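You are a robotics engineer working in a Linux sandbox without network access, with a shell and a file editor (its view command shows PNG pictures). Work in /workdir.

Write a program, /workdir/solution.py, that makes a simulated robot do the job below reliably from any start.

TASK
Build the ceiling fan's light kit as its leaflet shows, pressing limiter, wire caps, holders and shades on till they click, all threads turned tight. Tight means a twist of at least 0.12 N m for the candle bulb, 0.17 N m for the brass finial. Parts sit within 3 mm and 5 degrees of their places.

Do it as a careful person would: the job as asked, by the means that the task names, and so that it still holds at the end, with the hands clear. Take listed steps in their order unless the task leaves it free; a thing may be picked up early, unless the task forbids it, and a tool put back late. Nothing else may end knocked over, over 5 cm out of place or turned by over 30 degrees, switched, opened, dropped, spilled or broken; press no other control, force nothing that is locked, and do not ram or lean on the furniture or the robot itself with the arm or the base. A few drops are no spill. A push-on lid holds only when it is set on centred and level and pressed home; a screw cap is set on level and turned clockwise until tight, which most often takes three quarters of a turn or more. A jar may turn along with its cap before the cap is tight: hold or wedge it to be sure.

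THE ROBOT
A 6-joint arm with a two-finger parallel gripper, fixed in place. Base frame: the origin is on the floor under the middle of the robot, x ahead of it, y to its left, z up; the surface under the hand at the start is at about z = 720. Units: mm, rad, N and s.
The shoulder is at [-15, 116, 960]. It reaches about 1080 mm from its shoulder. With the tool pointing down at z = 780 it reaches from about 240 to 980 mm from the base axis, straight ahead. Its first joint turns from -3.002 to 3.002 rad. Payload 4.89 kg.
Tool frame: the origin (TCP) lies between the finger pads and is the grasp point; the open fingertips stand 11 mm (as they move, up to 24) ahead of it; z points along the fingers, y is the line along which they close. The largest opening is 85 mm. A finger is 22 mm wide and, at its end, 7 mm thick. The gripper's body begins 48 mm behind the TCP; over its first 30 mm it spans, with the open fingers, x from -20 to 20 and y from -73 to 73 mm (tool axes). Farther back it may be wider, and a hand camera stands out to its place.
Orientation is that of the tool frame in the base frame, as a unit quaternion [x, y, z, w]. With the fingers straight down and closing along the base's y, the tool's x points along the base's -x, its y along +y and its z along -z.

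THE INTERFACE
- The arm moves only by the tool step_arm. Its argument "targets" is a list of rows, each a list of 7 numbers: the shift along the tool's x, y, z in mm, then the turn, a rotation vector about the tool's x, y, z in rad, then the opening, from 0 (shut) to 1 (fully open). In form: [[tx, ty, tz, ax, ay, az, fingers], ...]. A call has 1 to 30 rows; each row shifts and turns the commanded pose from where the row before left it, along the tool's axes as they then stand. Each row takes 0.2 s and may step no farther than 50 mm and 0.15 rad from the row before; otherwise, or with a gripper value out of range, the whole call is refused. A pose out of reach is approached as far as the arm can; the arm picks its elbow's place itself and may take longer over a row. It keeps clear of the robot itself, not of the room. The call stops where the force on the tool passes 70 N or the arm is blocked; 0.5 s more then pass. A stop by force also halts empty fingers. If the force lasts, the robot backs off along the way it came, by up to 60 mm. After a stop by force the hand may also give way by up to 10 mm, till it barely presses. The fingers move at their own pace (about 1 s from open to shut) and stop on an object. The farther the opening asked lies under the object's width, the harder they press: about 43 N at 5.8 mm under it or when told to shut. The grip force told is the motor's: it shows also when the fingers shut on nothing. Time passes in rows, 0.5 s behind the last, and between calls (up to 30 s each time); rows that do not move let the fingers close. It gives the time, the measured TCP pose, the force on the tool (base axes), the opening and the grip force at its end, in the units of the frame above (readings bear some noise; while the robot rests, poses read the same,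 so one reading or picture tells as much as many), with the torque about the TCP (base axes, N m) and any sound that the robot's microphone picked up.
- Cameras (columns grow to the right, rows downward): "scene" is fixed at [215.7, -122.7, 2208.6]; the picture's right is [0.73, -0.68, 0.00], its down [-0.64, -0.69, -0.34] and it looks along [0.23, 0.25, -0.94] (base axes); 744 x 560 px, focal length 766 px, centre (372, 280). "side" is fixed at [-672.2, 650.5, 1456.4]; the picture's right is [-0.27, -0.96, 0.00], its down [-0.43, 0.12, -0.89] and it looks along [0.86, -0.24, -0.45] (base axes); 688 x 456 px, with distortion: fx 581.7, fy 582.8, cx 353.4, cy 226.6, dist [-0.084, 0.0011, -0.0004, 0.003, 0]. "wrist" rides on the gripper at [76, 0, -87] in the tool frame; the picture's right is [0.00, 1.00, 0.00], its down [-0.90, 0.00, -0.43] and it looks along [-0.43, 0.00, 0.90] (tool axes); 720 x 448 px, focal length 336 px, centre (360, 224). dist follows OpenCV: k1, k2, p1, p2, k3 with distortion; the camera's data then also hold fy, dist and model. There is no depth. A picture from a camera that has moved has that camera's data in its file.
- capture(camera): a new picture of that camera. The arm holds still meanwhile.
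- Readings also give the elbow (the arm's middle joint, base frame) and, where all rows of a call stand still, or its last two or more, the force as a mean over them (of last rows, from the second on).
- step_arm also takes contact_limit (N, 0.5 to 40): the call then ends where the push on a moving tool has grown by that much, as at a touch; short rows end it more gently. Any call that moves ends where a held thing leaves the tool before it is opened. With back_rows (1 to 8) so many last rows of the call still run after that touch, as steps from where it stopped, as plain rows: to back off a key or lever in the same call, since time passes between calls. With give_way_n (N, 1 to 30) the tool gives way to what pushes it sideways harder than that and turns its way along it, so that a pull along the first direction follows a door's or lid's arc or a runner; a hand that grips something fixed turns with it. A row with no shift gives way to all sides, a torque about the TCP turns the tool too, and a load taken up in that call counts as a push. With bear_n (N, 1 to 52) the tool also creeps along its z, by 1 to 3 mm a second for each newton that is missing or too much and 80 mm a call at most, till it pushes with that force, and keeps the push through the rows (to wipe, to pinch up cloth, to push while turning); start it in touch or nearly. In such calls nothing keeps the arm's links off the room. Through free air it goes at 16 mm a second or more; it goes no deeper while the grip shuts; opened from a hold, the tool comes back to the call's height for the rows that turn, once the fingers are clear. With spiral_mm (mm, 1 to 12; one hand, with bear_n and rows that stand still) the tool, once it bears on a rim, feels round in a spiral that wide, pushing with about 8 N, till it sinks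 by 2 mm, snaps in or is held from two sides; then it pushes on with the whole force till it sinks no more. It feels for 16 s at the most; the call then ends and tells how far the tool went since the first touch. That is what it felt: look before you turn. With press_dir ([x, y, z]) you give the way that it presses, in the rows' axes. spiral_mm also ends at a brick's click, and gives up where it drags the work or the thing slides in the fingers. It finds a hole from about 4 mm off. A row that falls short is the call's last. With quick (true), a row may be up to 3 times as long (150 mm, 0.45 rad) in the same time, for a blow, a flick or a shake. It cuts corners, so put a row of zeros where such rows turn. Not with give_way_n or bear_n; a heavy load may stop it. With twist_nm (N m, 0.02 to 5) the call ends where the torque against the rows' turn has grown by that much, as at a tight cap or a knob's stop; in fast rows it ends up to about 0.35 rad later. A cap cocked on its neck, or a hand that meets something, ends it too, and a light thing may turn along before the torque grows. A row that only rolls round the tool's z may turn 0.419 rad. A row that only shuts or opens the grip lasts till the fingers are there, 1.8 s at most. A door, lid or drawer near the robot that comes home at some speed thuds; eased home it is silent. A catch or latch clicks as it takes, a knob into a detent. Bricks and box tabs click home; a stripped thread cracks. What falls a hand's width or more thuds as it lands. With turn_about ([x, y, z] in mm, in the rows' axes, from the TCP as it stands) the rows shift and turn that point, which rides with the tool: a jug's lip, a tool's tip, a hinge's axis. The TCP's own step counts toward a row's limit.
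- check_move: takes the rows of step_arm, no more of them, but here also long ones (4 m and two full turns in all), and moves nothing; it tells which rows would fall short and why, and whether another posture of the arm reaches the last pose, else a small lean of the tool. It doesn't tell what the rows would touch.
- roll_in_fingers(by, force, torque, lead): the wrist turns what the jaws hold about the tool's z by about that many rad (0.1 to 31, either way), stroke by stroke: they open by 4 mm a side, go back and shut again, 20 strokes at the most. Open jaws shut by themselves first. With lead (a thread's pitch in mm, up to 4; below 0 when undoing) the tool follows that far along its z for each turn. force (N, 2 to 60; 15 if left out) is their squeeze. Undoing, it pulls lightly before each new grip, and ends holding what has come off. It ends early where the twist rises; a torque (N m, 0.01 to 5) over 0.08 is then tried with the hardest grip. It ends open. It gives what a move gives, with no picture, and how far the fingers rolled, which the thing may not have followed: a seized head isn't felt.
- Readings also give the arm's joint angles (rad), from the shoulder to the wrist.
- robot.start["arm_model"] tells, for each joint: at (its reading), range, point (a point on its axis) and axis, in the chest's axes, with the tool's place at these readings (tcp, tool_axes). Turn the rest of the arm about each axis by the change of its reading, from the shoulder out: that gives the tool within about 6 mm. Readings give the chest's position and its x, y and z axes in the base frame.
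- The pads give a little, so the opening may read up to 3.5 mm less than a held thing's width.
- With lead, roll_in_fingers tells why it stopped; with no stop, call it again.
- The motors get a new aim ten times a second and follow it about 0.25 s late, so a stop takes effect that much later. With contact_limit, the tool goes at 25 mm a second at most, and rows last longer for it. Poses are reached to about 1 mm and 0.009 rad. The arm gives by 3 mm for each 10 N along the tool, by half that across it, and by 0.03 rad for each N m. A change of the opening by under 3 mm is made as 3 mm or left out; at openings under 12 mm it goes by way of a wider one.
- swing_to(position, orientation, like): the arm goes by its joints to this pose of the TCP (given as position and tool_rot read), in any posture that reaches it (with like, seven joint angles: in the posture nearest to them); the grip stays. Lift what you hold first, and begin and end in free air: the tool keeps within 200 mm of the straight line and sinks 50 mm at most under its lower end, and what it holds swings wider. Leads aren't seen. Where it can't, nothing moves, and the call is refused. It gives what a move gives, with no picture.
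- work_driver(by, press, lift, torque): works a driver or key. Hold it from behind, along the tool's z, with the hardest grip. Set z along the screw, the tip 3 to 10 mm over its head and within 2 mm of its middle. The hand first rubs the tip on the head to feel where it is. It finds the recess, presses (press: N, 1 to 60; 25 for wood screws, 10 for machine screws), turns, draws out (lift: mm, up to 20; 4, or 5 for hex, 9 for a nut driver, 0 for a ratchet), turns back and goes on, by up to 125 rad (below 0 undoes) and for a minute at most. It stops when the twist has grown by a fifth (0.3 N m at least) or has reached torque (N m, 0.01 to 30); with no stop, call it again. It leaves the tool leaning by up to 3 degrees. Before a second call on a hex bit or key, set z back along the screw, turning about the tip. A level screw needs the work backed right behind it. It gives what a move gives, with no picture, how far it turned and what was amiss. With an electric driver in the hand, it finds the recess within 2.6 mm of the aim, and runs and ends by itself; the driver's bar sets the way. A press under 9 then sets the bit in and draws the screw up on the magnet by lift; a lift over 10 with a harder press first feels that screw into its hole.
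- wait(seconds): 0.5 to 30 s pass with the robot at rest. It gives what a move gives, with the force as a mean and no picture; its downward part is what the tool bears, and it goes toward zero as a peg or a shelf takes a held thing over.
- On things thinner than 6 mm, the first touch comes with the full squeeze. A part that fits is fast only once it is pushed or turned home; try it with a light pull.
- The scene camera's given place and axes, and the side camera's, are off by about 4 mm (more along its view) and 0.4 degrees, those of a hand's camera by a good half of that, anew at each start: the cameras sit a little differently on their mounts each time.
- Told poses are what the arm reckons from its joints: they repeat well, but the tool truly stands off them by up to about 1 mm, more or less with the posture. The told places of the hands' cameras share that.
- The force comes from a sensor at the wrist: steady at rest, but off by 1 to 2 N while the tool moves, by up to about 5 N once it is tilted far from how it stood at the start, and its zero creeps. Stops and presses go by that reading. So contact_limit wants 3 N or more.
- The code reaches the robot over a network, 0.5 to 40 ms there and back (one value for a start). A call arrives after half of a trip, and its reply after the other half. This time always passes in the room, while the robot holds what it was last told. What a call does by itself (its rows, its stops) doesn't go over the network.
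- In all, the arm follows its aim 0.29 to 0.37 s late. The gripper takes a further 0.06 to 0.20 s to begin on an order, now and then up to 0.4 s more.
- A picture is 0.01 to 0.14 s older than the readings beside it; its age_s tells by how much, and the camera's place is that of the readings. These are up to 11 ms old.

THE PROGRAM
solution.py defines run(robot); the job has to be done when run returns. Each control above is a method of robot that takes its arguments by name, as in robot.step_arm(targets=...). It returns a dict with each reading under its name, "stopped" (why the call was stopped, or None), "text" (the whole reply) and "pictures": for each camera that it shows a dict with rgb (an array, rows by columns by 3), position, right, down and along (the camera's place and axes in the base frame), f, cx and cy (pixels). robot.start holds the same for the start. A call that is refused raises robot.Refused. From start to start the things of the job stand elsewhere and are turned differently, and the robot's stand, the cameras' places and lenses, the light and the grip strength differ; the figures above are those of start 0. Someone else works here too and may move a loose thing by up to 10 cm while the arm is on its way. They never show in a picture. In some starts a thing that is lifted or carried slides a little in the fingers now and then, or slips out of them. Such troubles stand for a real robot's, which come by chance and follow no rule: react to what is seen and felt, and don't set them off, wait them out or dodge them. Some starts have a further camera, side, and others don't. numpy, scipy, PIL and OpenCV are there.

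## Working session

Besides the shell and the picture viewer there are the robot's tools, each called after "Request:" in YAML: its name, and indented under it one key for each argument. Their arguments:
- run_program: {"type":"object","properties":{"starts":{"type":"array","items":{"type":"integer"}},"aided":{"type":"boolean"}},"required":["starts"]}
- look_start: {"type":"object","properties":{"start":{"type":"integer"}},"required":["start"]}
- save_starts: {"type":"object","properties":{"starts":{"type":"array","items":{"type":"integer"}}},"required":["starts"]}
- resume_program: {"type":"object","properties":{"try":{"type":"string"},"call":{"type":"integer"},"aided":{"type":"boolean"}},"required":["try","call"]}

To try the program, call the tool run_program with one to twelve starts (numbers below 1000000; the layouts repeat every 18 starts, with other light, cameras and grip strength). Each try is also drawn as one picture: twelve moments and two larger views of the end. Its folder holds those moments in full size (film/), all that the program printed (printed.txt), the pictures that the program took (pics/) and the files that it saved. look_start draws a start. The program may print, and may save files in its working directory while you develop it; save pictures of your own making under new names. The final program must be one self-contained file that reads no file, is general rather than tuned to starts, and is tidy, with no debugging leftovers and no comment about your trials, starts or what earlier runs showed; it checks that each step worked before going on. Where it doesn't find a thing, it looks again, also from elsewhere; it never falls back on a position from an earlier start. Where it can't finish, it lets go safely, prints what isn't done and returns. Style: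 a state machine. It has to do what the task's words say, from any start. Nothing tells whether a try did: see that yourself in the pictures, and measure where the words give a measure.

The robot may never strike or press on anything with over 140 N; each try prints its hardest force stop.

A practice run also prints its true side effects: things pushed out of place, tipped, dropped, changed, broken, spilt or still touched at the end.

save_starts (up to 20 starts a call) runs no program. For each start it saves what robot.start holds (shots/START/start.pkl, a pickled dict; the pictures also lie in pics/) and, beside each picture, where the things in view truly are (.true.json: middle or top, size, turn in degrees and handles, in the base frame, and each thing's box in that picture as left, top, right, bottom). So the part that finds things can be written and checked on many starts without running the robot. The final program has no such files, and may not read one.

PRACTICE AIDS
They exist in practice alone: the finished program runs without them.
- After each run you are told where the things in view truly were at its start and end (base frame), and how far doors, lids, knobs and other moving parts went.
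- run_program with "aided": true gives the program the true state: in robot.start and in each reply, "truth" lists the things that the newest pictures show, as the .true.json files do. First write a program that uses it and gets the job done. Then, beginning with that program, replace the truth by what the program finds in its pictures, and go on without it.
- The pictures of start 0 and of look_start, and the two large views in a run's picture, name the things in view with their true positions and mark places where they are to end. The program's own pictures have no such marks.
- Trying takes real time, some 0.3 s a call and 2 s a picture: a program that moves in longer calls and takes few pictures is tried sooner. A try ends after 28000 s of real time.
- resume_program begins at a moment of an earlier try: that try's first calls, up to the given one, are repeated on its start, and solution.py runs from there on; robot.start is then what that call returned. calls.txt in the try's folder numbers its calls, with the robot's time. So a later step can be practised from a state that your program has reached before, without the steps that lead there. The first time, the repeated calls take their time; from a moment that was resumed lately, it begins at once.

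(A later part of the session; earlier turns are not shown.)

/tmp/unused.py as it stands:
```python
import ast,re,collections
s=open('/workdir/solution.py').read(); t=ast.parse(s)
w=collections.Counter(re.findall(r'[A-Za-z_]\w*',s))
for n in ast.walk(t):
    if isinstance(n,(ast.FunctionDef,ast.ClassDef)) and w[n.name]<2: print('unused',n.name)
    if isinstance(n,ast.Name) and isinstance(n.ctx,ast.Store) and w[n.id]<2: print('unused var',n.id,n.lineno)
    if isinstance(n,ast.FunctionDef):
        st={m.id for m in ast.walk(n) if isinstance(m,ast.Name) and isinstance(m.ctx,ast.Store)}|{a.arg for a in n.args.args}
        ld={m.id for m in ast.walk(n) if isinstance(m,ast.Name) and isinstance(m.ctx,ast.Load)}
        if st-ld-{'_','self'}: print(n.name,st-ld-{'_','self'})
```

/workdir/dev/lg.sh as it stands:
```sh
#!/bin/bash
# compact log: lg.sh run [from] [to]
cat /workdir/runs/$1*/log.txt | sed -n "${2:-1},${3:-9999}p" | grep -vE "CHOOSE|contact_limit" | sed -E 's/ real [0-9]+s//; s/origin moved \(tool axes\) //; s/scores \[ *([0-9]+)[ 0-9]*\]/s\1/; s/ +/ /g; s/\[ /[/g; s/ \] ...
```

```bash
cd /workdir && cat build.sh && ls src dev && wc -l src/*.py && awk 'length>120' src/*.py | wc -l && ls /tmp/unused.py
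```

```text
#!/bin/bash
# build.sh            -> final program
# build.sh dev [state.pkl] [extra.py] -> with logging (and a saved state to resume from)
cd /workdir; cat src/*.py > solution.py
if [ "$1" = dev ]; then
  cat dev/debug.py >> solution.py
  if [ -n "$2" ] && [ "$2" != - ]; then python3 -c "
import sys,re; f=sys.argv[1]; print('RESUME='+repr(open(f,'rb').read())); print('RESUME_CALL='+re.search(r'state_(\d+)',f).group(1))" $2 >> solution.py; fi
  if [ -n "$3" ]; then cat $3 >> solution.py; fi
fi
python3 -m py_compile solution.py && wc -l solution.py
dev:
cal0.pkl
cal0b.pkl
cal0c.pkl
cals.pkl
crop.py
debug.py
dlib.py
drop.py
e1.py
e10.py
e11.py
e12.py
e13.py
e14.py
e2.py
e3.py
e30.py
e31.py
e34.py
e35.py
e36.py
e37.py
e38.py
e4.py
e47.py
e4lib.py
e5.py
e6.py
e7.py
e8.py
e9.py
ev.py
fallfirst.py
geo_fit.py
geo_fit2.py
geo_fit3.py
geo_parts.py
geo_parts2.py
geo_parts3.py
grid.py
hands.py
ins.py
kin.py
layouts.pkl
lg.sh
mc.py
mc2.py
mc3.py
mem.py
mkworlds.py
mont.py
moves.py
one.py
plotlay.py
rl.py
s1.py
slides.py
slip.py
src_052
src_055
src_057
src_058
src_059
src_066
sub.py
t1.py
t10.py
t11.py
t2.py
t20.py
t21.py
t22.py
t23.py
t24.py
t3.py
t4.py
t40.py
t41.py
t42.py
t43.py
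t44.py
t45.py
t46.py
t47.py
t48.py
t49.py
t5.py
t50.py
t51.py
t52.py
t53.py
t54.py
t55.py
t56.py
t6.py
t60.py
t61.py
t62.py
t63.py
t64.py
t65.py
t66.py
t67.py
t7.py
t70.py
t71.py
t72.py
t73.py
t74.py
t75.py
t76.py
t8.py
t9.py
tw.py
up.py
vis.py
worlds.pkl
worlds_keep.pkl
x.py
x2.py
xlib.py

src:
10_frames.py
20_shapes.py
25_kit.py
30_vision.py
35_search.py
40_world.py
50_planner.py
60_operator.py
70_job.py
   221 src/10_frames.py
   170 src/20_shapes.py
   196 src/25_kit.py
   227 src/30_vision.py
   151 src/35_search.py
   226 src/40_world.py
   453 src/50_planner.py
   253 src/60_operator.py
   444 src/70_job.py
  2341 total
0
/tmp/unused.py
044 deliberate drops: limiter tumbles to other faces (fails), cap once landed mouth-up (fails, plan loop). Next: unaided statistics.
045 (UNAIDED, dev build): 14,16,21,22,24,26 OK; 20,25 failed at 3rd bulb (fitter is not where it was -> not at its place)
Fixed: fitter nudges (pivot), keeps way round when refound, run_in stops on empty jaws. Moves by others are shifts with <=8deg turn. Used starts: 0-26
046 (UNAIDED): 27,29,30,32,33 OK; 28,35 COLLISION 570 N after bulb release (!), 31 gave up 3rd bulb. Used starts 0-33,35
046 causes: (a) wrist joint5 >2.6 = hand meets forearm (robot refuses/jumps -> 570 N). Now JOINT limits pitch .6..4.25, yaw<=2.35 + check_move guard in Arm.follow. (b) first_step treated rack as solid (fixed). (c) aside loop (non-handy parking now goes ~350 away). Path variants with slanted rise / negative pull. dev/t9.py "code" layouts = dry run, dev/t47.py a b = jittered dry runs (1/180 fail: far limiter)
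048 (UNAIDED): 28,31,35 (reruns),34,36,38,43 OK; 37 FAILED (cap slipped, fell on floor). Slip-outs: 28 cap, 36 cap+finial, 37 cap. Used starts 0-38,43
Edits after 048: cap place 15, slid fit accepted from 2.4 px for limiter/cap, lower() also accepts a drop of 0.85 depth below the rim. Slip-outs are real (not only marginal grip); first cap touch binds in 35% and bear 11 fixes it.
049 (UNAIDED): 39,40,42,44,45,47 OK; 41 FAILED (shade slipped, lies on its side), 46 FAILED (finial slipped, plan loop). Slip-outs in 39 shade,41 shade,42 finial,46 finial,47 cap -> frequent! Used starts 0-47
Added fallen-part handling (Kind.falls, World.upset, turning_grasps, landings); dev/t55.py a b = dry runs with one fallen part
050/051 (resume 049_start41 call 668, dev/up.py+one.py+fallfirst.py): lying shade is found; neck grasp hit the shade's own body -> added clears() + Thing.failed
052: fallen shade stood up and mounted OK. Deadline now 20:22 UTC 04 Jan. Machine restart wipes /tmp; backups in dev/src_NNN
```

```bash
cd /workdir && W=170 dev/lg.sh 067_start66 | head -80
```

```text
c259 p0 SEARCH cover
c262 p1 other bulb moved [697.2 399.8 738.6] [760.6 496.1 738.1] score 0.07 n44
c262 p1 other cover moved [657. 333.3 747.8] [673. 557.5 749.7] 
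c262 p1 plan cover [673. 557.5 749.7] handy tilt 143 w 5 lean 28
c262 p1 FETCH cover
c265 p2 saw cover [0.6 1. -0.2 0.1 0.1 -0.1] score 0.69 n320 
c265 p2 other bulb LOST [760.6 496.1 738.1] [760.6 496.1 738.1] score 0.25 n72
c269 p3 saw cover [0.2 0. 0.2 0 0 0.1] score 0.65 n479 
c272 p3 feel short 0.8 F [0.2, 1.2, 1.4]
c275 p3 CARRY cover
c275 p3 PARK cover
c278 p3 in hand: [0. 0. 0. 0. 0. 0.] still 0.11 slid 0.18 263 SLID 
c282 p4 feel short 8.7 F [0.9, -0.4, 1.2]
c285 p4 SEARCH cover
c288 p5 other bulb moved [760.6 496.1 738.1] [756.7 509.8 738.1] score 0.25 n72
c288 p5 other cover moved [684.4 432.2 747.8] [706.2 415.7 748.3] 
c288 p5 plan cover [706.2 415.7 748.3] seat tilt 0 w 24 lean 0
c288 p5 FETCH cover
c291 p6 saw cover [0.5 0.2 -0.3 0 -0.4 -0.2] score 0.79 n231 
c295 p7 saw cover [0.7 0.2 -0.5 -0.1 0.1 -1.] score 0.74 n287 
c298 p7 feel short 0.0 F [0.0, -0.2, 1.1]
c301 p7 CARRY cover
c304 p7 in hand: [0.1 0.3 0.4 0. 0.1 0] still 0.71 slid 0.72 284 
c304 p8 saw fitter [-0.4 0.1 0.3 0. -0.1 0.] score 0.65 n418 
c306 p8 INSERT cover
c307 p8 in hand: [0 0. 0. 0 0 0.] still 0.72 slid 0.73 284 
c307 p9 saw fitter [0.2 0. -0.1 -0.1 -0.1 0.] score 0.66 n438 
c311 p9 feel short 6.9 F [0.0, 0.3, 1.0]
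c314 p9 CHECK cover
c316 p10 saw fitter [0.3 -0.1 0.1 -0.2 -0.2 0] score 0.64 n858 
c316 p10 part off home [-0.2 0.2 0.1] tilt 0.3 1 0.73 273 
c316 p10 END real 327
```

```bash
cd /workdir && cp -r src dev/src_067 && ./build.sh && python3 /tmp/unused.py; python3 -m pyflakes solution.py 2>&1 | head; cat src/10_frames.py src/20_shapes.py
```

```text
2341 solution.py
unused __post_init__
unused __len__
python3.13: No module named pyflakes
"""Builds the light kit of a ceiling fan in the order of its leaflet.

All things are found and measured with the wrist camera, by fitting shape models to the edges in its
pictures. Lengths are in mm, angles in rad, and poses are 4 x 4 matrices in the base frame.
"""
import functools
import itertools
from dataclasses import dataclass, field, replace

import cv2
import numpy as np
from scipy import ndimage
from scipy.spatial.transform import Rotation


class Setback(Exception):
    """A step did not work; the state machine decides how to go on."""


# ---------------------------------------------------------------------------------------------- frames

EX, EY, UP = np.eye(3)
DEG = np.pi / 180


def norm(v):
    return np.linalg.norm(v, axis=-1)


def unit(v):
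    v = np.asarray(v, float)
    return v / np.maximum(norm(v), 1e-9)[..., None]


def heading(angle):
    return np.array([np.cos(angle), np.sin(angle), 0.0])


def bearing(v):
    return np.arctan2(v[1], v[0])


def spin(vector):
    return Rotation.from_rotvec(vector).as_matrix()


def axes(z, x):
    """The rotation with this z axis whose x axis lies nearest to x."""
    z = unit(z)
    x = unit(x - z * (x @ z))
    return np.column_stack([x, np.cross(z, x), z])


def frame(origin=(0, 0, 0), rotation=np.eye(3)):
    pose = np.eye(4)
    pose[:3, :3], pose[:3, 3] = rotation, origin
    return pose


def inverse(pose):
    return frame(-pose[:3, :3].T @ pose[:3, 3], pose[:3, :3].T)


def apply(pose, points):
    return points @ pose[:3, :3].T + pose[:3, 3]


def shifted(pose, by):
    return frame(pose[:3, 3] + by, pose[:3, :3])


def yawed(angle, origin=(0, 0, 0)):
    return frame(origin, spin(UP * angle))


def nudged(pose, change):
    """The pose after a shift and a turn about its own origin, both along the outer axes."""
    return frame(pose[:3, 3] + change[:3], spin(change[3:]) @ pose[:3, :3])


def difference(pose, other):
    """The change that nudges the one pose into the other."""
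    turn = Rotation.from_matrix(other[:3, :3] @ pose[:3, :3].T).as_rotvec()
    return np.concatenate([other[:3, 3] - pose[:3, 3], turn])


def between(pose, other, step, turn_step=0.14):
    """Evenly spaced poses after the one, up to the other."""
    change = difference(pose, other)
    count = int(max(norm(change[:3]) / step, norm(change[3:]) / turn_step)) + 1
    return [nudged(pose, change * k / count) for k in range(1, count + 1)]


def all_round(count):
    return np.arange(count) * 2 * np.pi / count


def angle_between(a, b):
    return np.arccos(np.clip(unit(a) @ unit(b), -1, 1))


# ------------------------------------------------------------------------------------------ kinematics

SHOULDER = np.array([60.0, 0.0, 960.0])
UPPER_ARM, FOREARM, SIDE_STEP, WRIST, HAND = 425.0, 392.0, 134.0, 100.0, 242.1
NEAREST = 280.0
JOINT_LOW = np.array([-2.9, -0.25, 0.16, 0.6, 0.35, -2.98])
JOINT_HIGH = np.array([2.9, 1.9, 2.8, 4.25, 2.35, 2.98])


def arm_plane(swing):
    """The outward and the sideward direction of the arm at this angle of its first joint."""
    zero = np.zeros_like(swing)
    return np.stack([np.cos(swing), np.sin(swing), zero], -1), np.stack([-np.sin(swing), np.cos(swing), zero], -1)


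def pitched(out, angle):
    return np.sin(angle)[..., None] * out + np.cos(angle)[..., None] * UP


def tool_at(joints):
    swing, lift, elbow, pitch, yaw, roll = joints
    out, side = arm_plane(swing)
    link = lift + elbow - pitch + np.pi / 2
    z = pitched(out, link + np.pi / 2) * np.sin(yaw) + side * np.cos(yaw)
    back = -pitched(out, link)
    end = SHOULDER + UPPER_ARM * pitched(out, lift) + FOREARM * pitched(out, lift + elbow) + SIDE_STEP * side
    return frame(end - WRIST * back + HAND * z, axes(z, back * np.cos(roll) + np.cross(z, back) * np.sin(roll)))


def solve_arm(tools):
    """Joint angles for a stack of tool poses, whether they can be taken, and balls (centre, radius) round the links."""
    tools = np.asarray(tools)
    x, z = tools[:, :3, 0], tools[:, :3, 2]
    centre = tools[:, :3, 3] - HAND * z - SHOULDER
    radius = norm(centre[:, :2])
    swing = np.arctan2(centre[:, 1], centre[:, 0]) - np.arcsin(SIDE_STEP / np.maximum(radius, SIDE_STEP))
    out, side = arm_plane(swing)
    link = np.arctan2((z * out).sum(1), z[:, 2]) % (2 * np.pi) - np.pi / 2
    along = pitched(out, link)
    end = centre - WRIST * along
    far, high = (end * out).sum(1), end[:, 2]
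    cosine = (far ** 2 + high ** 2 - UPPER_ARM ** 2 - FOREARM ** 2) / (2 * UPPER_ARM * FOREARM)
    elbow = np.arccos(np.clip(cosine, -1, 1))
    lift = np.arctan2(far, high) - np.arctan2(FOREARM * np.sin(elbow), UPPER_ARM + FOREARM * np.cos(elbow))
    roll = np.arctan2((x * np.cross(z, -along)).sum(1), -(x * along).sum(1))
    yaw = np.arccos(np.clip((z * side).sum(1), -1, 1))
    joints = np.stack([swing, lift, elbow, lift + elbow + np.pi / 2 - link, yaw, roll], -1)
    possible = (radius > NEAREST) & ((joints > JOINT_LOW) & (joints < JOINT_HIGH)).all(1)
    knee, first = UPPER_ARM * pitched(out, lift), end - SIDE_STEP * side
    balls = [knee + (first - knee) * share for share in (0.0, 0.2, 0.4, 0.55, 0.7, 0.85)]
    balls += [knee + 138 * side] + [first + side * k for k in (-20, 25, 75)]
    balls += [end + along * k for k in (-25, 10, 50)] + [centre + z * k for k in (-25, 10, 50, 85)]
    radii = np.array([65, 52, 48, 46, 46, 46, 65] + [48] * 9 + [44], float)
    return joints, possible, np.stack(balls, 1) + SHOULDER, radii


def outward(pose):
    return unit((pose[:3, 3] - SHOULDER) * (1, 1, 0))


FULL_OPENING = 85.0


def tip_ahead(opening):
    """How far the fingertips stand ahead of the TCP; they swing forward as they close."""
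    return np.sqrt(57.3 ** 2 - (opening / 2 - 5.7) ** 2) - 32.9


# ------------------------------------------------------------------------------------------ arm driver

def tool_pose(reading):
    return frame(reading["position"], Rotation.from_quat(reading["tool_rot"]).as_matrix())


class Arm:
    """Moves the tool through absolute poses and keeps track of the pose that the robot aims at."""

    def __init__(self, robot):
        self.robot = robot
        self.reading = robot.start
        self.pose = self.aim = tool_pose(robot.start)
        self.width = min(robot.start["opening"], FULL_OPENING)
        self.clicks = 0

    @property
    def opening(self):
        return self.reading["opening"]

    def take(self, reading, yielded):
        self.reading, self.pose = reading, tool_pose(reading)
        heard = reading["text"].partition("heard")[2].partition("\n")[0]
        self.clicks += heard.count("snap") + heard.count("click") - heard.count("pop")
        error = difference(self.aim, self.pose)
        error[:3] *= 1.0 if yielded or norm(error[:3]) > 1.6 else 0.25
        error[3:] *= 1.0 if norm(error[3:]) > 0.016 else 0.1
        self.aim = nudged(self.aim, error)

    def follow(self, poses, rest=0, **options):
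        """Goes through the poses, one to a row. Returns why it was stopped, or None."""
        poses = list(poses)
        poses += [poses[-1] if poses else self.aim] * rest
        for first in range(0, len(poses), 30):
            stretch = [self.aim] + poses[first:first + 30]
            steps = np.array([difference(np.eye(4), inverse(a) @ b) for a, b in zip(stretch, stretch[1:])])
            rows = [step + [self.width / FULL_OPENING] for step in steps.tolist()]
            if norm(steps[:, :3]).sum() > 25 and self.robot.check_move(targets=rows).get("would fall short"):
                raise Setback("the arm cannot follow the path")
            self.aim = stretch[-1]
            reading = self.robot.step_arm(targets=rows, **options)
            self.take(reading, bool(reading["stopped"]) or "bear_n" in options)
            if reading["stopped"]:
                return reading["stopped"]
        return None

    def go(self, pose, step=40.0, **options):
        return self.follow(between(self.aim, pose, step), **options)

    def grip(self, width):
        self.width = float(np.clip(width, 0, FULL_OPENING))
        self.follow([self.aim])


# ---------------------------------------------------------------------------------------------- shapes

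class Lathe:
    """A solid of revolution round z. Its profile (r, z) runs with the material on the left."""

    MARGIN = 40

    def __init__(self, profile, creases=()):
        self.profile = np.array(profile, float)
        self.start, self.run = self.profile[:-1], np.diff(self.profile, axis=0)
        self.normals = unit(self.run[:, ::-1] * (1, -1))
        self.creases = creases
        wide, self.low, high = self.profile[:, 0].max(), self.profile[:, 1].min(), self.profile[:, 1].max()
        self.centre, self.half = UP * (self.low + high) / 2, np.array([wide, wide, (high - self.low) / 2])
        self.radius = norm(self.half[1:])
        solid = np.zeros((int(2 * (high - self.low + 2 * self.MARGIN)), int(2 * (wide + self.MARGIN))), np.uint8)
        corners = (self.profile - (0, self.low - self.MARGIN)) * 2
        cv2.fillPoly(solid, [np.round(corners * 16).astype(np.int32)], 1, shift=4)
        self.gaps = (ndimage.distance_transform_edt(solid == 0) - ndimage.distance_transform_edt(solid)) / 2

    def edges(self, eye, spacing):
        """Points on the creases and outlines that face the eye, and their tangents."""
        points, tangents = [np.zeros((0, 3))], [np.zeros((0, 3))]
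        for k, (r, z) in enumerate(self.start):
            if r > 0:
                turn = np.linspace(0, 2 * np.pi, max(8, int(2 * np.pi * r / spacing)), endpoint=False)
                out, tangent = arm_plane(turn)
                rays = np.column_stack([out @ eye - r, np.full(len(turn), eye[2] - z)])
                facing = rays @ self.normals[[k - 1, k]].T > 0
                keep = facing.any(1) if k in self.creases else facing[:, 0] != facing[:, 1]
                points.append(out[keep] * r + UP * z)
                tangents.append(tangent[keep])
            (dr, dz), (nr, nz) = self.run[k], self.normals[k]
            cosine = (r - nz * (eye[2] - z) / nr) / max(norm(eye[:2]), 1e-6) if nr > 0.05 else 2
            if abs(cosine) < 1:
                count = max(1, int(np.hypot(dr, dz) / spacing))
                for side in (-1, 1):
                    out = heading(bearing(eye) + side * np.arccos(cosine))
                    line = out * dr + UP * dz
                    points.append(out * r + UP * z + np.outer((np.arange(count) + 0.5) / count, line))
                    tangents.append(np.tile(unit(line), (count, 1)))
        return np.concatenate(points), np.concatenate(tangents)

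    def first_hit(self, eye, rays):
        """The share of each ray after which it meets the surface (infinite if it does not)."""
        (r, z), (dr, dz) = self.start.T, self.run.T
        dz = np.where(np.abs(dz) < 0.02, 0.02, dz)
        slope, climb = dr / dz, rays[:, 2:]
        at_eye = r + slope * (eye[2] - z)
        a = (rays[:, :2] ** 2).sum(1, keepdims=True) - (slope * climb) ** 2
        b = (rays[:, :2] @ eye[:2])[:, None] - at_eye * slope * climb
        square = b * b - a * (eye[:2] @ eye[:2] - at_eye ** 2)
        root = np.sqrt(np.maximum(square, 0))
        shares = (-b + np.stack([root, -root])) / np.where(np.abs(a) < 1e-9, 1e-9, a)
        along = (eye[2] + shares * climb - z) / dz
        real = (square > 0) & (along >= 0) & (along <= 1) & (shares > 0)
        return np.where(real, shares, np.inf).min((0, 2))

    def distance(self, points):
        place = np.stack([points[:, 2] - self.low + self.MARGIN, norm(points[:, :2])], -1) * 2
        cell = np.clip(np.round(place), 0, np.array(self.gaps.shape) - 1).astype(int)
        beyond = np.maximum(norm(place - cell) - 1, 0) / 2
        return self.gaps[cell[:, 0], cell[:, 1]] + 0.7 * beyond

    def skin(self, spacing):
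        """Points all over the surface."""
        rings = []
        for start, run in zip(self.start, self.run):
            for r, z in np.linspace(start, start + run, int(norm(run) / spacing) + 1, endpoint=False):
                turn = np.linspace(0, 2 * np.pi, int(2 * np.pi * r / spacing) + 1, endpoint=False)
                rings.append(arm_plane(turn)[0] * r + UP * z)
        return np.concatenate(rings)


class Box:
    """A block between two corners, whose edges may have a small bevel."""

    def __init__(self, corner, opposite, bevel=0.0):
        self.bevel = bevel
        self.centre = (np.array(corner, float) + opposite) / 2
        self.half = np.abs(np.array(opposite, float) - corner) / 2
        self.radius = norm(self.half)

    def edges(self, eye, spacing):
        points, tangents = [np.zeros((0, 3))], [np.zeros((0, 3))]
        eye = eye - self.centre
        for axis, first, second in itertools.product(range(3), (-1, 1), (-1, 1)):
            signs = np.roll([0, first, second], axis)
            facing = signs * eye - np.abs(signs) * self.half
            if facing.max() > 0:
                inset = self.bevel * np.eye(3)[facing.argmax() if facing.sum() > 0 else facing.argmin()]
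                count = max(1, int(2 * self.half[axis] / spacing))
                shares = np.outer((np.arange(count) + 0.5) * 2 / count - 1, np.eye(3)[axis])
                points.append(self.centre + signs * (self.half - inset) + shares * (self.half - self.bevel))
                tangents.append(np.tile(np.eye(3)[axis], (count, 1)))
        return np.concatenate(points), np.concatenate(tangents)

    def first_hit(self, eye, rays):
        rays = np.where(np.abs(rays) < 1e-9, 1e-9, rays)
        shares = np.stack([self.centre - self.half - eye, self.centre + self.half - eye])[:, None] / rays
        enter, leave = shares.min(0).max(1), shares.max(0).min(1)
        return np.where((enter < leave) & (enter > 0), enter, np.inf)

    def distance(self, points):
        beyond = np.abs(points - self.centre) - self.half
        return norm(np.maximum(beyond, 0)) + np.minimum(beyond.max(1), 0)

    def skin(self, spacing):
        ticks = [np.linspace(-1, 1, int(2 * half / spacing) + 2) for half in self.half]
        grid = np.array(list(itertools.product(*ticks)))
        return self.centre + grid[np.abs(grid).max(1) == 1] * self.half


@dataclass(eq=False)
class Piece:
    """A shape at its place in a model. Only traced pieces are matched with the edges of a picture."""
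    shape: object
    pose: np.ndarray = field(default_factory=frame)
    traced: bool = True


def untraced(corner, opposite):
    return Piece(Box(corner, opposite), traced=False)


def placed(pieces, pose):
    return [Piece(piece.shape, pose @ piece.pose, piece.traced) for piece in pieces]


def corners(piece):
    return apply(piece.pose, piece.shape.centre + piece.shape.half * list(itertools.product((-1, 1), repeat=3)))


def skin(pieces, spacing):
    return np.concatenate([apply(piece.pose, piece.shape.skin(spacing)) for piece in pieces])


def beam(start, end, depth, width, across=EX):
    """An untraced block from one point to another."""
    line = np.subtract(end, start)
    block = Box((-width / 2, -depth / 2, 0), (width / 2, depth / 2, norm(line)))
    return Piece(block, frame(start, axes(line, across)), False)


def first_hits(pieces, eye, rays):
    """The share of each ray from the eye after which it meets one of the pieces."""
    shares, directions = np.full(len(rays), np.inf), unit(rays)
    for piece in pieces:
        centre = apply(piece.pose, piece.shape.centre) - eye
        near = np.flatnonzero(centre @ centre - np.maximum(directions @ centre, 0) ** 2 < piece.shape.radius ** 2)
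        for first in range(0, len(near), 4000):
            some, rotation = near[first:first + 4000], piece.pose[:3, :3]
            hits = piece.shape.first_hit((eye - piece.pose[:3, 3]) @ rotation, rays[some] @ rotation)
            shares[some] = np.minimum(shares[some], hits)
    return shares


def distances(pieces, points, within):
    """How far each point lies from the nearest piece, looking no farther than within."""
    gaps = np.zeros(len(points)) + within
    low, high = points.min(0), points.max(0)
    for piece in pieces:
        centre = apply(piece.pose, piece.shape.centre)
        if norm(centre - np.clip(centre, low, high)) < piece.shape.radius + gaps.max():
            near = ((points - centre) ** 2).sum(1) < (piece.shape.radius + np.maximum(gaps, 0)) ** 2
            if near.any():
                gaps[near] = np.minimum(gaps[near], piece.shape.distance(apply(inverse(piece.pose), points[near])))
    return gaps
```

```bash
cd /workdir && cat src/25_kit.py src/40_world.py
```

```text
# --------------------------------------------------------------------------------------------- the kit

def turned(profile, *creases):
    return [Piece(Lathe(profile, creases))]


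def lying(tilt, middle, height):
    """The pose of a tilted part whose axis passes over the origin, with this place on it at this height."""
    rotation = spin(EY * tilt * DEG)
    return frame(UP * height - rotation[:, 2] * middle, rotation)


SOCKETS = [np.array([x, y, 0.0]) for x, y in ((79.2, 79.2), (-79.2, 79.2), (-79.2, -79.2), (79.2, -79.2))]
POSTS = [np.array([-20.0, y, 0.0]) for y in (-19, 19)]
FOOT_RADIUS = 78.0
RACK_HOLES = [EX * x for x in (-81, -27, 27, 81)]


def fitter_model():
    base = Lathe([(0, 0), (FOOT_RADIUS, 0), (FOOT_RADIUS, 9), (70, 24), (55, 37), (38, 45), (38, 66), (0, 66)])
    pieces = [Piece(base, traced=False)]
    pieces += turned([(0, 70.5), (49.4, 70.5), (49.4, 73.5), (0, 73.5)], 2)
    pieces += turned([(0, 73.5), (4, 73.5), (4, 141.5), (3, 142.5), (0, 142.5)])
    for corner, opposite in (((13, -15), (15.1, 15)), ((34.9, -15), (37, 15)),
                             ((15.1, -15), (34.9, -12.9)), ((15.1, 12.9), (34.9, 15))):
        pieces.append(Piece(Box((*corner, 73.5), (*opposite, 79.3))))
    post = turned([(0, 73.5), (5.9, 73.5), (5.9, 75.3), (2.2, 75.3), (2.2, 86.5), (0, 86.5)], 2)
    socket = turned([(0, 62.5), (19, 62.5), (19, 65.5), (10.86, 65.5), (10.86, 95.7), (9.6, 97.7), (7.65, 97.7),
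                     (7.65, 82), (0, 82)], 2, 3, 6)
    for place in POSTS:
        pieces += placed(post, frame(place))
    for place in SOCKETS:
        pieces += placed(socket, frame(place))
        course = [unit(place) * r + UP * z for r, z in ((38, 56), (62, 56), (88, 34), (108, 38), (112, 62))]
        pieces += [beam(a, b, 12, 11, np.cross(UP, place)) for a, b in zip(course, course[1:])]
    return pieces


def rack_model():
    hole = turned([(6.6, 20), (6.6, 19.9), (6.7, 19.9), (6.7, 20), (6.6, 20)], 0)
    return [Piece(Box((-105, -24, 0), (105, 24, 20)))] + [placed(hole, frame(place))[0] for place in RACK_HOLES]


def leaflet_model():
    return [Piece(Box((-210, -1, 0), (210, 1, 297)), frame((0, -92, 3), spin(-EX * 32 * DEG))),
            untraced((-210, -95, 0), (210, 95, 3)), untraced((-170, 25, 0), (170, 45, 170))]


@dataclass
class Grip:
    """How a part is taken: its width, the place on its axis, and the least height of the pads over the table. A part
    on its side goes straight to its seat at one of the leans; to be shifted, it is taken by one of the holds
    (width, place, angle between the pads and its axis)."""
    width: float
    place: float
    floor: float
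    leans: tuple = ()
    holds: tuple = ()


@dataclass
class Mount:
    """Where a part goes on the fitter, and its heights there: as it enters, as it comes to rest, and when home. It is
    brought to somewhat over its entry, may bind somewhat over its rest, and may feel so far round for its way in."""
    places: list
    entry: float
    rest: float
    home: float
    over: float = 8.0
    binds: float = 3.5
    feels: float = 5.5

    @property
    def clear(self):
        """How far over its rest the part is clear of the fitter."""
        return self.entry + self.over - self.rest


@dataclass
class Snap:
    """A part that is pressed on: the opening and the height on the part at which the fingertips press, whether it
    can be pressed while it is held, how far the fingertips keep off its middle, away from the hub, and the radius
    at which it is pushed level if it hangs askew."""
    opening: float
    top: float
    held: bool
    aside: float = 0.0
    rim: float = 0.0


@dataclass
class Thread:
    """A part that is screwed on, with the height on the part down to which the fingers take it."""
    pitch: float
    torque: float
    tips: float


@dataclass(eq=False)
class Kind:
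    """A kind of thing. It is sought by its colour and its outline over one level, turned in so many steps; each find
    is then tried in all its rests and so many ways round. Falls are further rests that it takes only by accident."""
    name: str
    pieces: list
    colour: str
    level: float
    steps: int = 1
    ways: int = 1
    rests: tuple = (np.eye(4),)
    falls: tuple = ()
    grip: Grip = None
    mount: Mount = None
    fixing: object = None

    def __post_init__(self):
        box = np.concatenate([corners(piece) for piece in self.pieces])
        self.middle, self.height = (box.min(0) + box.max(0)) / 2, box[:, 2].max()
        self.outline = skin(self.pieces, np.ptp(box, axis=0).max() / 8)
        self.count = len(self.mount.places) if self.mount else 1
        self.round = len(self.pieces) == 1 and isinstance(self.pieces[0].shape, Lathe)
        self.turns = all_round(24 if self.round else 2)


LEAFLET = Kind("leaflet", leaflet_model(), "pale", 2, steps=72, ways=2)
FITTER = Kind("fitter", fitter_model(), "pale", 64, steps=60, ways=4)
RACK = Kind("rack", rack_model(), "wood", 15, steps=48)
LIMITER = Kind(
    "limiter", [Piece(Box((-9, -12, 0), (9, 12, 20), 0.45))], "blue", 10, ways=7,
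    falls=(lying(90, 10, 9), lying(90, 10, 12) @ yawed(90 * DEG), lying(180, 10, 10)),
    grip=Grip(24, 15, 9, holds=((24, 10, 0), (18, 10, 90))), mount=Mount([EX * 25], 79.3, 75, 73.5, binds=2.1, feels=3),
    fixing=Snap(0, 20, True, aside=3.5))
CAP = Kind(
    "wire cap", turned([(0, 11), (3.8, 11), (3.8, 0), (7.4, 0), (5.9, 21.6), (0, 21.6)], 2, 3, 4),
    "orange", 7, ways=10, rests=(lying(96.3, 11, 6.9), np.eye(4)), falls=(lying(180, 11, 10.8),),
    grip=Grip(14, 15, 1.5, (52, 44, 36), ((14.5, 11, 0), (22.3, 11, 90), (14, 18, 0), (14.8, 3, 0))),
    mount=Mount(POSTS, 86.5, 77, 75.3, feels=3), fixing=Snap(0, 22, False, aside=1.5))
TOPPLING = lying(51, 0, 36.5)
COVER = Kind(
    "cover", turned([(47, 0), (41, 32), (12, 44), (12, 54), (4.67, 54), (4.67, 43), (38, 30), (43.5, 0), (47, 0)],
                    0, 1, 3, 4, 7),
    "pale", 28, ways=10, falls=(lying(11, 27, 35.5), lying(21, 27, 42), lying(142.8, 0, 50.3), lying(180, 0, 54)),
    grip=Grip(24, 49, 44.8), mount=Mount([np.zeros(3)], 99.5, 73.5, 73.5, over=47))
FINIAL = Kind(
    "finial", turned([(0, 15), (5.2, 15), (5.2, 0), (8.2, 0), (12.05, 2.83), (12.05, 18.07), (5.8, 21.54), (8.3, 28.15),
                      (3.1, 34.7), (0, 34.7)], 2, 4, 5, 7, 8),
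    "brass", 12, ways=10, rests=(lying(90, 14, 12), np.eye(4)), falls=(lying(114, 14, 12.5), lying(180, 14, 20.7)),
    grip=Grip(24, 15, 2.5, (52, 44, 35, 26), ((24, 13, 0), (34.5, 17.2, 90), (24, 20, 0), (24, 5, 0))),
    mount=Mount([np.zeros(3)], 142.5, 135.5, 127.5), fixing=Thread(1.25, 0.17, 4.5))
HOLDER = Kind(
    "holder", turned([(11.57, 0), (29.5, 0), (29.05, 20), (27.3, 20), (27.3, 4), (11.57, 4), (11.57, 0)], 1, 2, 3, 5),
    "pale", 16, grip=Grip(58.5, 12, 3),
    mount=Mount(SOCKETS, 97.7, 67, 65.5, binds=18), fixing=Snap(23.6, 4, True, rim=27))
BULB = Kind(
    "bulb", turned([(0, -2.5), (5.35, 0), (5.35, 18.95), (6.7, 18.95), (11.2, 26), (15.6, 34.6), (16.7, 39),
                    (17.4, 46.4), (16.4, 58.4), (11.85, 74.6), (5.9, 87.5), (2, 92.4), (0, 92.4)]),
    "pale", 17, steps=24, ways=2, rests=(lying(94.9, 46.4, 17.1),),
    grip=Grip(34.5, 46.4, 2.5, (44, 52, 35, 26), ((34.5, 46.4, 0), (10.6, 6, 0))),
    mount=Mount(SOCKETS, 99, 90.3, 82.8), fixing=Thread(2.5, 0.12, 35.7))
SHADE = Kind(
    "shade", turned([(20.7, 0), (24.6, 0), (24.6, 12), (26, 19), (36, 36.6), (39, 48), (47, 89), (54, 96), (49.85, 96),
                     (43, 89), (35, 48), (32, 37.5), (22, 19.5), (20.7, 12), (20.7, 0)], 0, 1, 7, 8),
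    "pale", 92, ways=2, falls=(lying(73, 48, 38), lying(180, 48, 48)),
    grip=Grip(6, 70, 0, holds=((49.2, 2, 0),)),
    mount=Mount(SOCKETS, 85.5, 71, 69.5, over=95, binds=19), fixing=Snap(85, 94.7, False))

SEARCH_ORDER = (LEAFLET, FITTER, SHADE, RACK, COVER, HOLDER, BULB, FINIAL, CAP, LIMITER)
BUILD_ORDER = (LIMITER, CAP, COVER, FINIAL, HOLDER, BULB, SHADE)
IN_RACK = frame(UP * 5.5)


# -------------------------------------------------------------------------------------------- the hand

def finger_model(opening):
    """The fingers and the palm in the tool frame."""
    tip, half = tip_ahead(opening), opening / 2
    knuckle = (0, 55 + opening * 0.1, -63 - opening * 0.28)
    finger = [untraced((-11.5, half + 0.3, tip - 39), (11.5, half + 8, tip + 0.5)),
              untraced((-9, half + 6, tip - 40), (9, half + 14, tip - 5)),
              beam((0, half + 6, tip - 30), (0, half + 22, tip - 56), 22, 30),
              beam((0, half + 6, tip - 37), (0, 13, -78), 17, 40),
              beam((0, half + 25, tip - 48), knuckle, 18, 30)]
    return finger + placed(finger, yawed(np.pi)) + [untraced((-21, -35, -80), (21, 35, -47))]


HAND_BODY = [untraced((62, -13, -112), (92, 13, -82)), beam((35, 0, -122), (68, 0, -105), 26, 12),
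             untraced((-54, -22, -117), (-30, 22, -81)), untraced((-32, -45, -100), (32, 45, -78)),
             *turned([(0, -160), (38, -160), (38, -95), (0, -95)])]


@functools.lru_cache(maxsize=None)
def hand_skin(opening):
    """Points all over the hand, and the margin that each keeps from other things."""
    points = np.concatenate([skin(finger_model(opening), 9), skin(HAND_BODY, 15)])
    return points, 0.5 + 0.05 * norm(points - UP * tip_ahead(opening))


# ----------------------------------------------------------------------------------------------- world

ON_TABLE = (8, 8, 0.7, 0.008, 0.008, 0.3)
RAISED_FLOORS = (73.5, 20.0, 3.5)
LEAST_SCORE, SURE_SCORE, MOST_LEAD, LEAST_SHARE = 0.34, 0.55, 0.2, 0.6


@dataclass(eq=False)
class Thing:
    """A thing in one of its rests, at a place on the table or on a floor so far over it. The places of parts mounted on
    it are in its frame. Its lead says how much better this rest has matched the pictures so far than any other. It
    remembers the poses of the tool at which it could not be taken."""
    kind: Kind
    place: np.ndarray
    rest: np.ndarray = field(default_factory=frame)
    parts: list = field(default_factory=list)
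    floor: float = 0.0
    seen_from: float = np.inf
    lead: float = 0.0
    lost: bool = False
    failed: tuple = ()

    @property
    def pose(self):
        return self.place @ self.rest

    @property
    def model(self):
        return placed(self.kind.pieces, self.rest) + [piece for part in self.parts for piece in part.pieces]

    @property
    def pieces(self):
        return placed(self.model, self.place)

    @property
    def middle(self):
        return apply(self.pose, self.kind.middle)

    @property
    def upright(self):
        return self.rest[2, 2] > 0.9

    @property
    def better_rests(self):
        """The rests that a fallen thing may be turned into, the best first."""
        rests = self.kind.rests + self.kind.falls
        return next((rests[:k] for k in range(len(self.kind.rests), len(rests)) if rests[k] is self.rest), ())

    def without(self, *parts):
        return replace(self, parts=[part for part in self.parts if part not in parts])

    def settled(self):
        """The thing as it comes to lie when it is let go."""
        return Thing(self.kind, self.place, lost=True) if self.rest is TOPPLING else self

    def variants(self, falls):
        """The thing at this place in all its rests and in these falls, and all ways round. The ends of the limiter
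        look alike, so it keeps the ones that it is taken to have."""
        found = [replace(self, place=self.place @ yawed(turn), rest=rest, lead=self.lead * (rest is self.rest))
                 for rest in self.kind.rests + falls
                 for turn in all_round(1 if self.kind.round and abs(rest[2, 2]) > 0.99 else self.kind.ways)]
        return [other for other in found if self.kind is not LIMITER or other.pose[:3, 2] @ self.pose[:3, 2] > -0.5]

    def nudges(self):
        """The thing knocked a little to any side; the fitter also turned along with a bulb."""
        places = [shifted(self.place, 4 * heading(turn)) for turn in all_round(6)]
        if self.kind is FITTER:
            places += [self.place @ yawed(-turn * DEG, socket) @ frame(-socket)
                       for socket in SOCKETS for turn in (4, 8)]
        return [replace(self, place=place) for place in places]

    def exposure(self, view, screens):
        """The share of it that is neither hidden nor out of the picture."""
        return view.shows(apply(self.pose, self.kind.outline), screens).mean()

    def remoteness(self, view):
        """Grows with the error that a measurement from this view may have."""
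        ray = view.eye - self.middle
        return ray @ ray / max(ray[2], 1)


class World:
    """What is known of the table and the things on it. Things of an upset kind may have fallen over."""

    def __init__(self, table):
        self.table = table
        self.things = []
        self.held = None
        self.upset = set()

    def all(self, kind):
        return [thing for thing in self.things if thing.kind is kind]

    @property
    def fitter(self):
        return self.all(FITTER)[0]

    def falls(self, kind):
        return kind.falls if kind in self.upset else ()

    def screens(self, *without):
        return [piece for thing in self.things if not thing.lost and thing not in without for piece in thing.pieces]

    def missing(self, kind):
        """How many of this kind are nowhere known."""
        loose = [thing for thing in self.things if not thing.lost]
        mounted = [part for thing in self.things for part in thing.parts]
        return kind.count - sum(thing.kind is kind for thing in loose + mounted + [self.held] * bool(self.held))

    def bears(self, place, floor):
        """Whether there is something to lie on at this place and floor."""
        tops = [piece for thing in self.things if thing.floor < floor and not thing.lost for piece in thing.pieces]
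        return not floor or distances(tops, self.table.level(place, floor)[None, :3, 3], 9)[0] < 2

    def measure(self, guesses, patches, screens, thorough=False):
        """The best of these guesses at a thing, fitted to the views, or None if they bear none out."""
        def fitted(guess):
            return fit_pose(views, guess.model, self.table.level(guess.place, guess.floor), ON_TABLE, screens), guess

        views = [patch.view for patch in patches]
        tries = [fitted(guess) for guess in guesses]
        if thorough and max(fit.score for fit, _ in tries) < SURE_SCORE:
            tries += [fitted(guess) for guess in guesses[0].nudges()]
        merits = {pair: pair[0].score + pair[1].lead + 0.03 * (pair is tries[0]) for pair in tries}
        fit, guess = best = max(tries, key=merits.get)
        rivals = [merits[pair] for pair in tries if pair[1].rest is not guess.rest]
        lead = min(merits[best] - max(rivals), MOST_LEAD) if rivals else guess.lead
        found = replace(guess, place=fit.pose, seen_from=min(map(guess.remoteness, views)), lead=lead, lost=False)
        if fit.score > LEAST_SCORE - 0.05 * (fit.count > 500) and fit.count > 12:
            share = np.mean([patch.share(found.kind.colour, found.pieces, screens) for patch in patches])
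            if share > (LEAST_SHARE if fit.score < SURE_SCORE else LEAST_SHARE / 2):
                return found
        return None

    def guesses(self, kind, patches, floor):
        """Groups of guesses at things of this kind, the likeliest first. A shifted fitter stays the same way round."""
        parts = [part for thing in self.all(kind) for part in thing.parts]
        groups = []
        for rest in kind.rests[:1] + self.falls(kind):
            places = likely_places(Thing(kind, frame(), rest, parts, floor), patches, self.table)
            places = [place for place in places if self.bears(place, floor)][:max(self.missing(kind), 0) + 2]
            groups += [Thing(kind, place, parts=parts, floor=floor).variants(self.falls(kind)) for place in places]
        if kind is FITTER and self.all(FITTER):
            groups = [[max(group, key=lambda guess: guess.place[:3, 0] @ self.fitter.place[:3, 0])] for group in groups]
        if kind is BULB:
            groups += [[Thing(kind, rack.place @ frame(hole), IN_RACK)]
                       for rack in self.all(RACK) for hole in RACK_HOLES]
        return groups

    def search(self, kinds, patches, settled=(), most_views=3, floor=0.0):
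        """Looks for things in what the known ones do not account for. A raised floor is the top of a known thing, so
        there only the mounted parts are left out."""
        settled = list(settled)
        for patch in patches:
            patch.free = patch.steep.copy()
            patch.account_for(self.fitter.pieces[len(FITTER.pieces):] if floor else self.screens())
        for kind in kinds:
            if not any(patch.strange(kind.colour) for patch in patches):
                continue
            for group in self.guesses(kind, patches, floor):
                screens = self.screens()
                merit = {patch: group[0].exposure(patch.view, screens) ** 2 / group[0].remoteness(patch.view)
                         for patch in patches}
                best = sorted(patches, key=merit.get, reverse=True)[:most_views]
                best = [patch for patch in best if merit[patch] > 0.4 * merit[best[0]]]
                found = best and group[0].exposure(best[0].view, screens) > 0.55 and self.measure(group, best, screens)
                if found and self.adopt(found, settled):
                    for patch in patches:
                        patch.account_for(found.pieces)

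    def search_again(self, kinds, patches):
        """Looks for what is missing; the parts with a colour of their own also on top of other things."""
        self.search([kind for kind in kinds if self.missing(kind) > 0], patches)
        for kind, floor in itertools.product((LIMITER, CAP, FINIAL), RAISED_FLOORS):
            if kind in kinds and self.missing(kind) > 0:
                self.search([kind], patches, floor=floor)

    def adopt(self, found, settled):
        """Takes a find into the world, in the place of a lost thing if there is one. A find that is one too many casts
        doubt on itself and on those near by that are not among the settled ones."""
        def away(thing):
            return norm(thing.middle - found.middle)

        others = self.all(found.kind)
        around = self.screens(*self.all(RACK)) if found.rest is IN_RACK else self.screens()
        if any(away(thing) < 10 for thing in others if not thing.lost) \
                or distances(around, apply(found.pose, found.kind.outline), 0).min() < -4:
            return False
        lost = [thing for thing in others if thing.lost]
        if self.missing(found.kind) <= 0:
            doubted = [thing for thing in others if thing not in settled and away(thing) < 160]
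            for thing in doubted + [found]:
                thing.lost = True
            self.things += [found] * bool(doubted and found.kind.grip)
            return False
        if lost:
            thing = min(lost, key=away)
            vars(thing).update(vars(found))
        else:
            thing = found
            self.things.append(thing)
        settled.append(thing)
        return True

    def review(self, view, wanted=None):
        """Checks the things that a view shows, and follows those that were moved. The wanted one is measured anew."""
        patch, settled = Patches(view, self.table), []
        for thing in self.things:
            screens = self.screens(thing)
            if thing.lost or thing.exposure(view, screens) < (0.2 if thing is wanted else 0.7):
                continue
            if thing is not wanted and thing.remoteness(view) > 650:
                continue
            falls = self.falls(thing.kind)
            in_doubt = thing is wanted and thing.kind.grip and (falls or thing.seen_from > 260)
            guesses = [thing] + (thing.variants(falls) if in_doubt else [])
            found = self.measure(guesses, [patch], screens, thorough=thing is wanted)
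            thing.lost = not found
            if found:
                settled.append(thing)
                if thing is wanted or found.seen_from < thing.seen_from or norm(found.middle - thing.middle) > 4:
                    vars(thing).update(vars(found))
        self.search([kind for kind in SEARCH_ORDER if kind.grip or self.missing(kind)], [patch], settled)
        return patch
```

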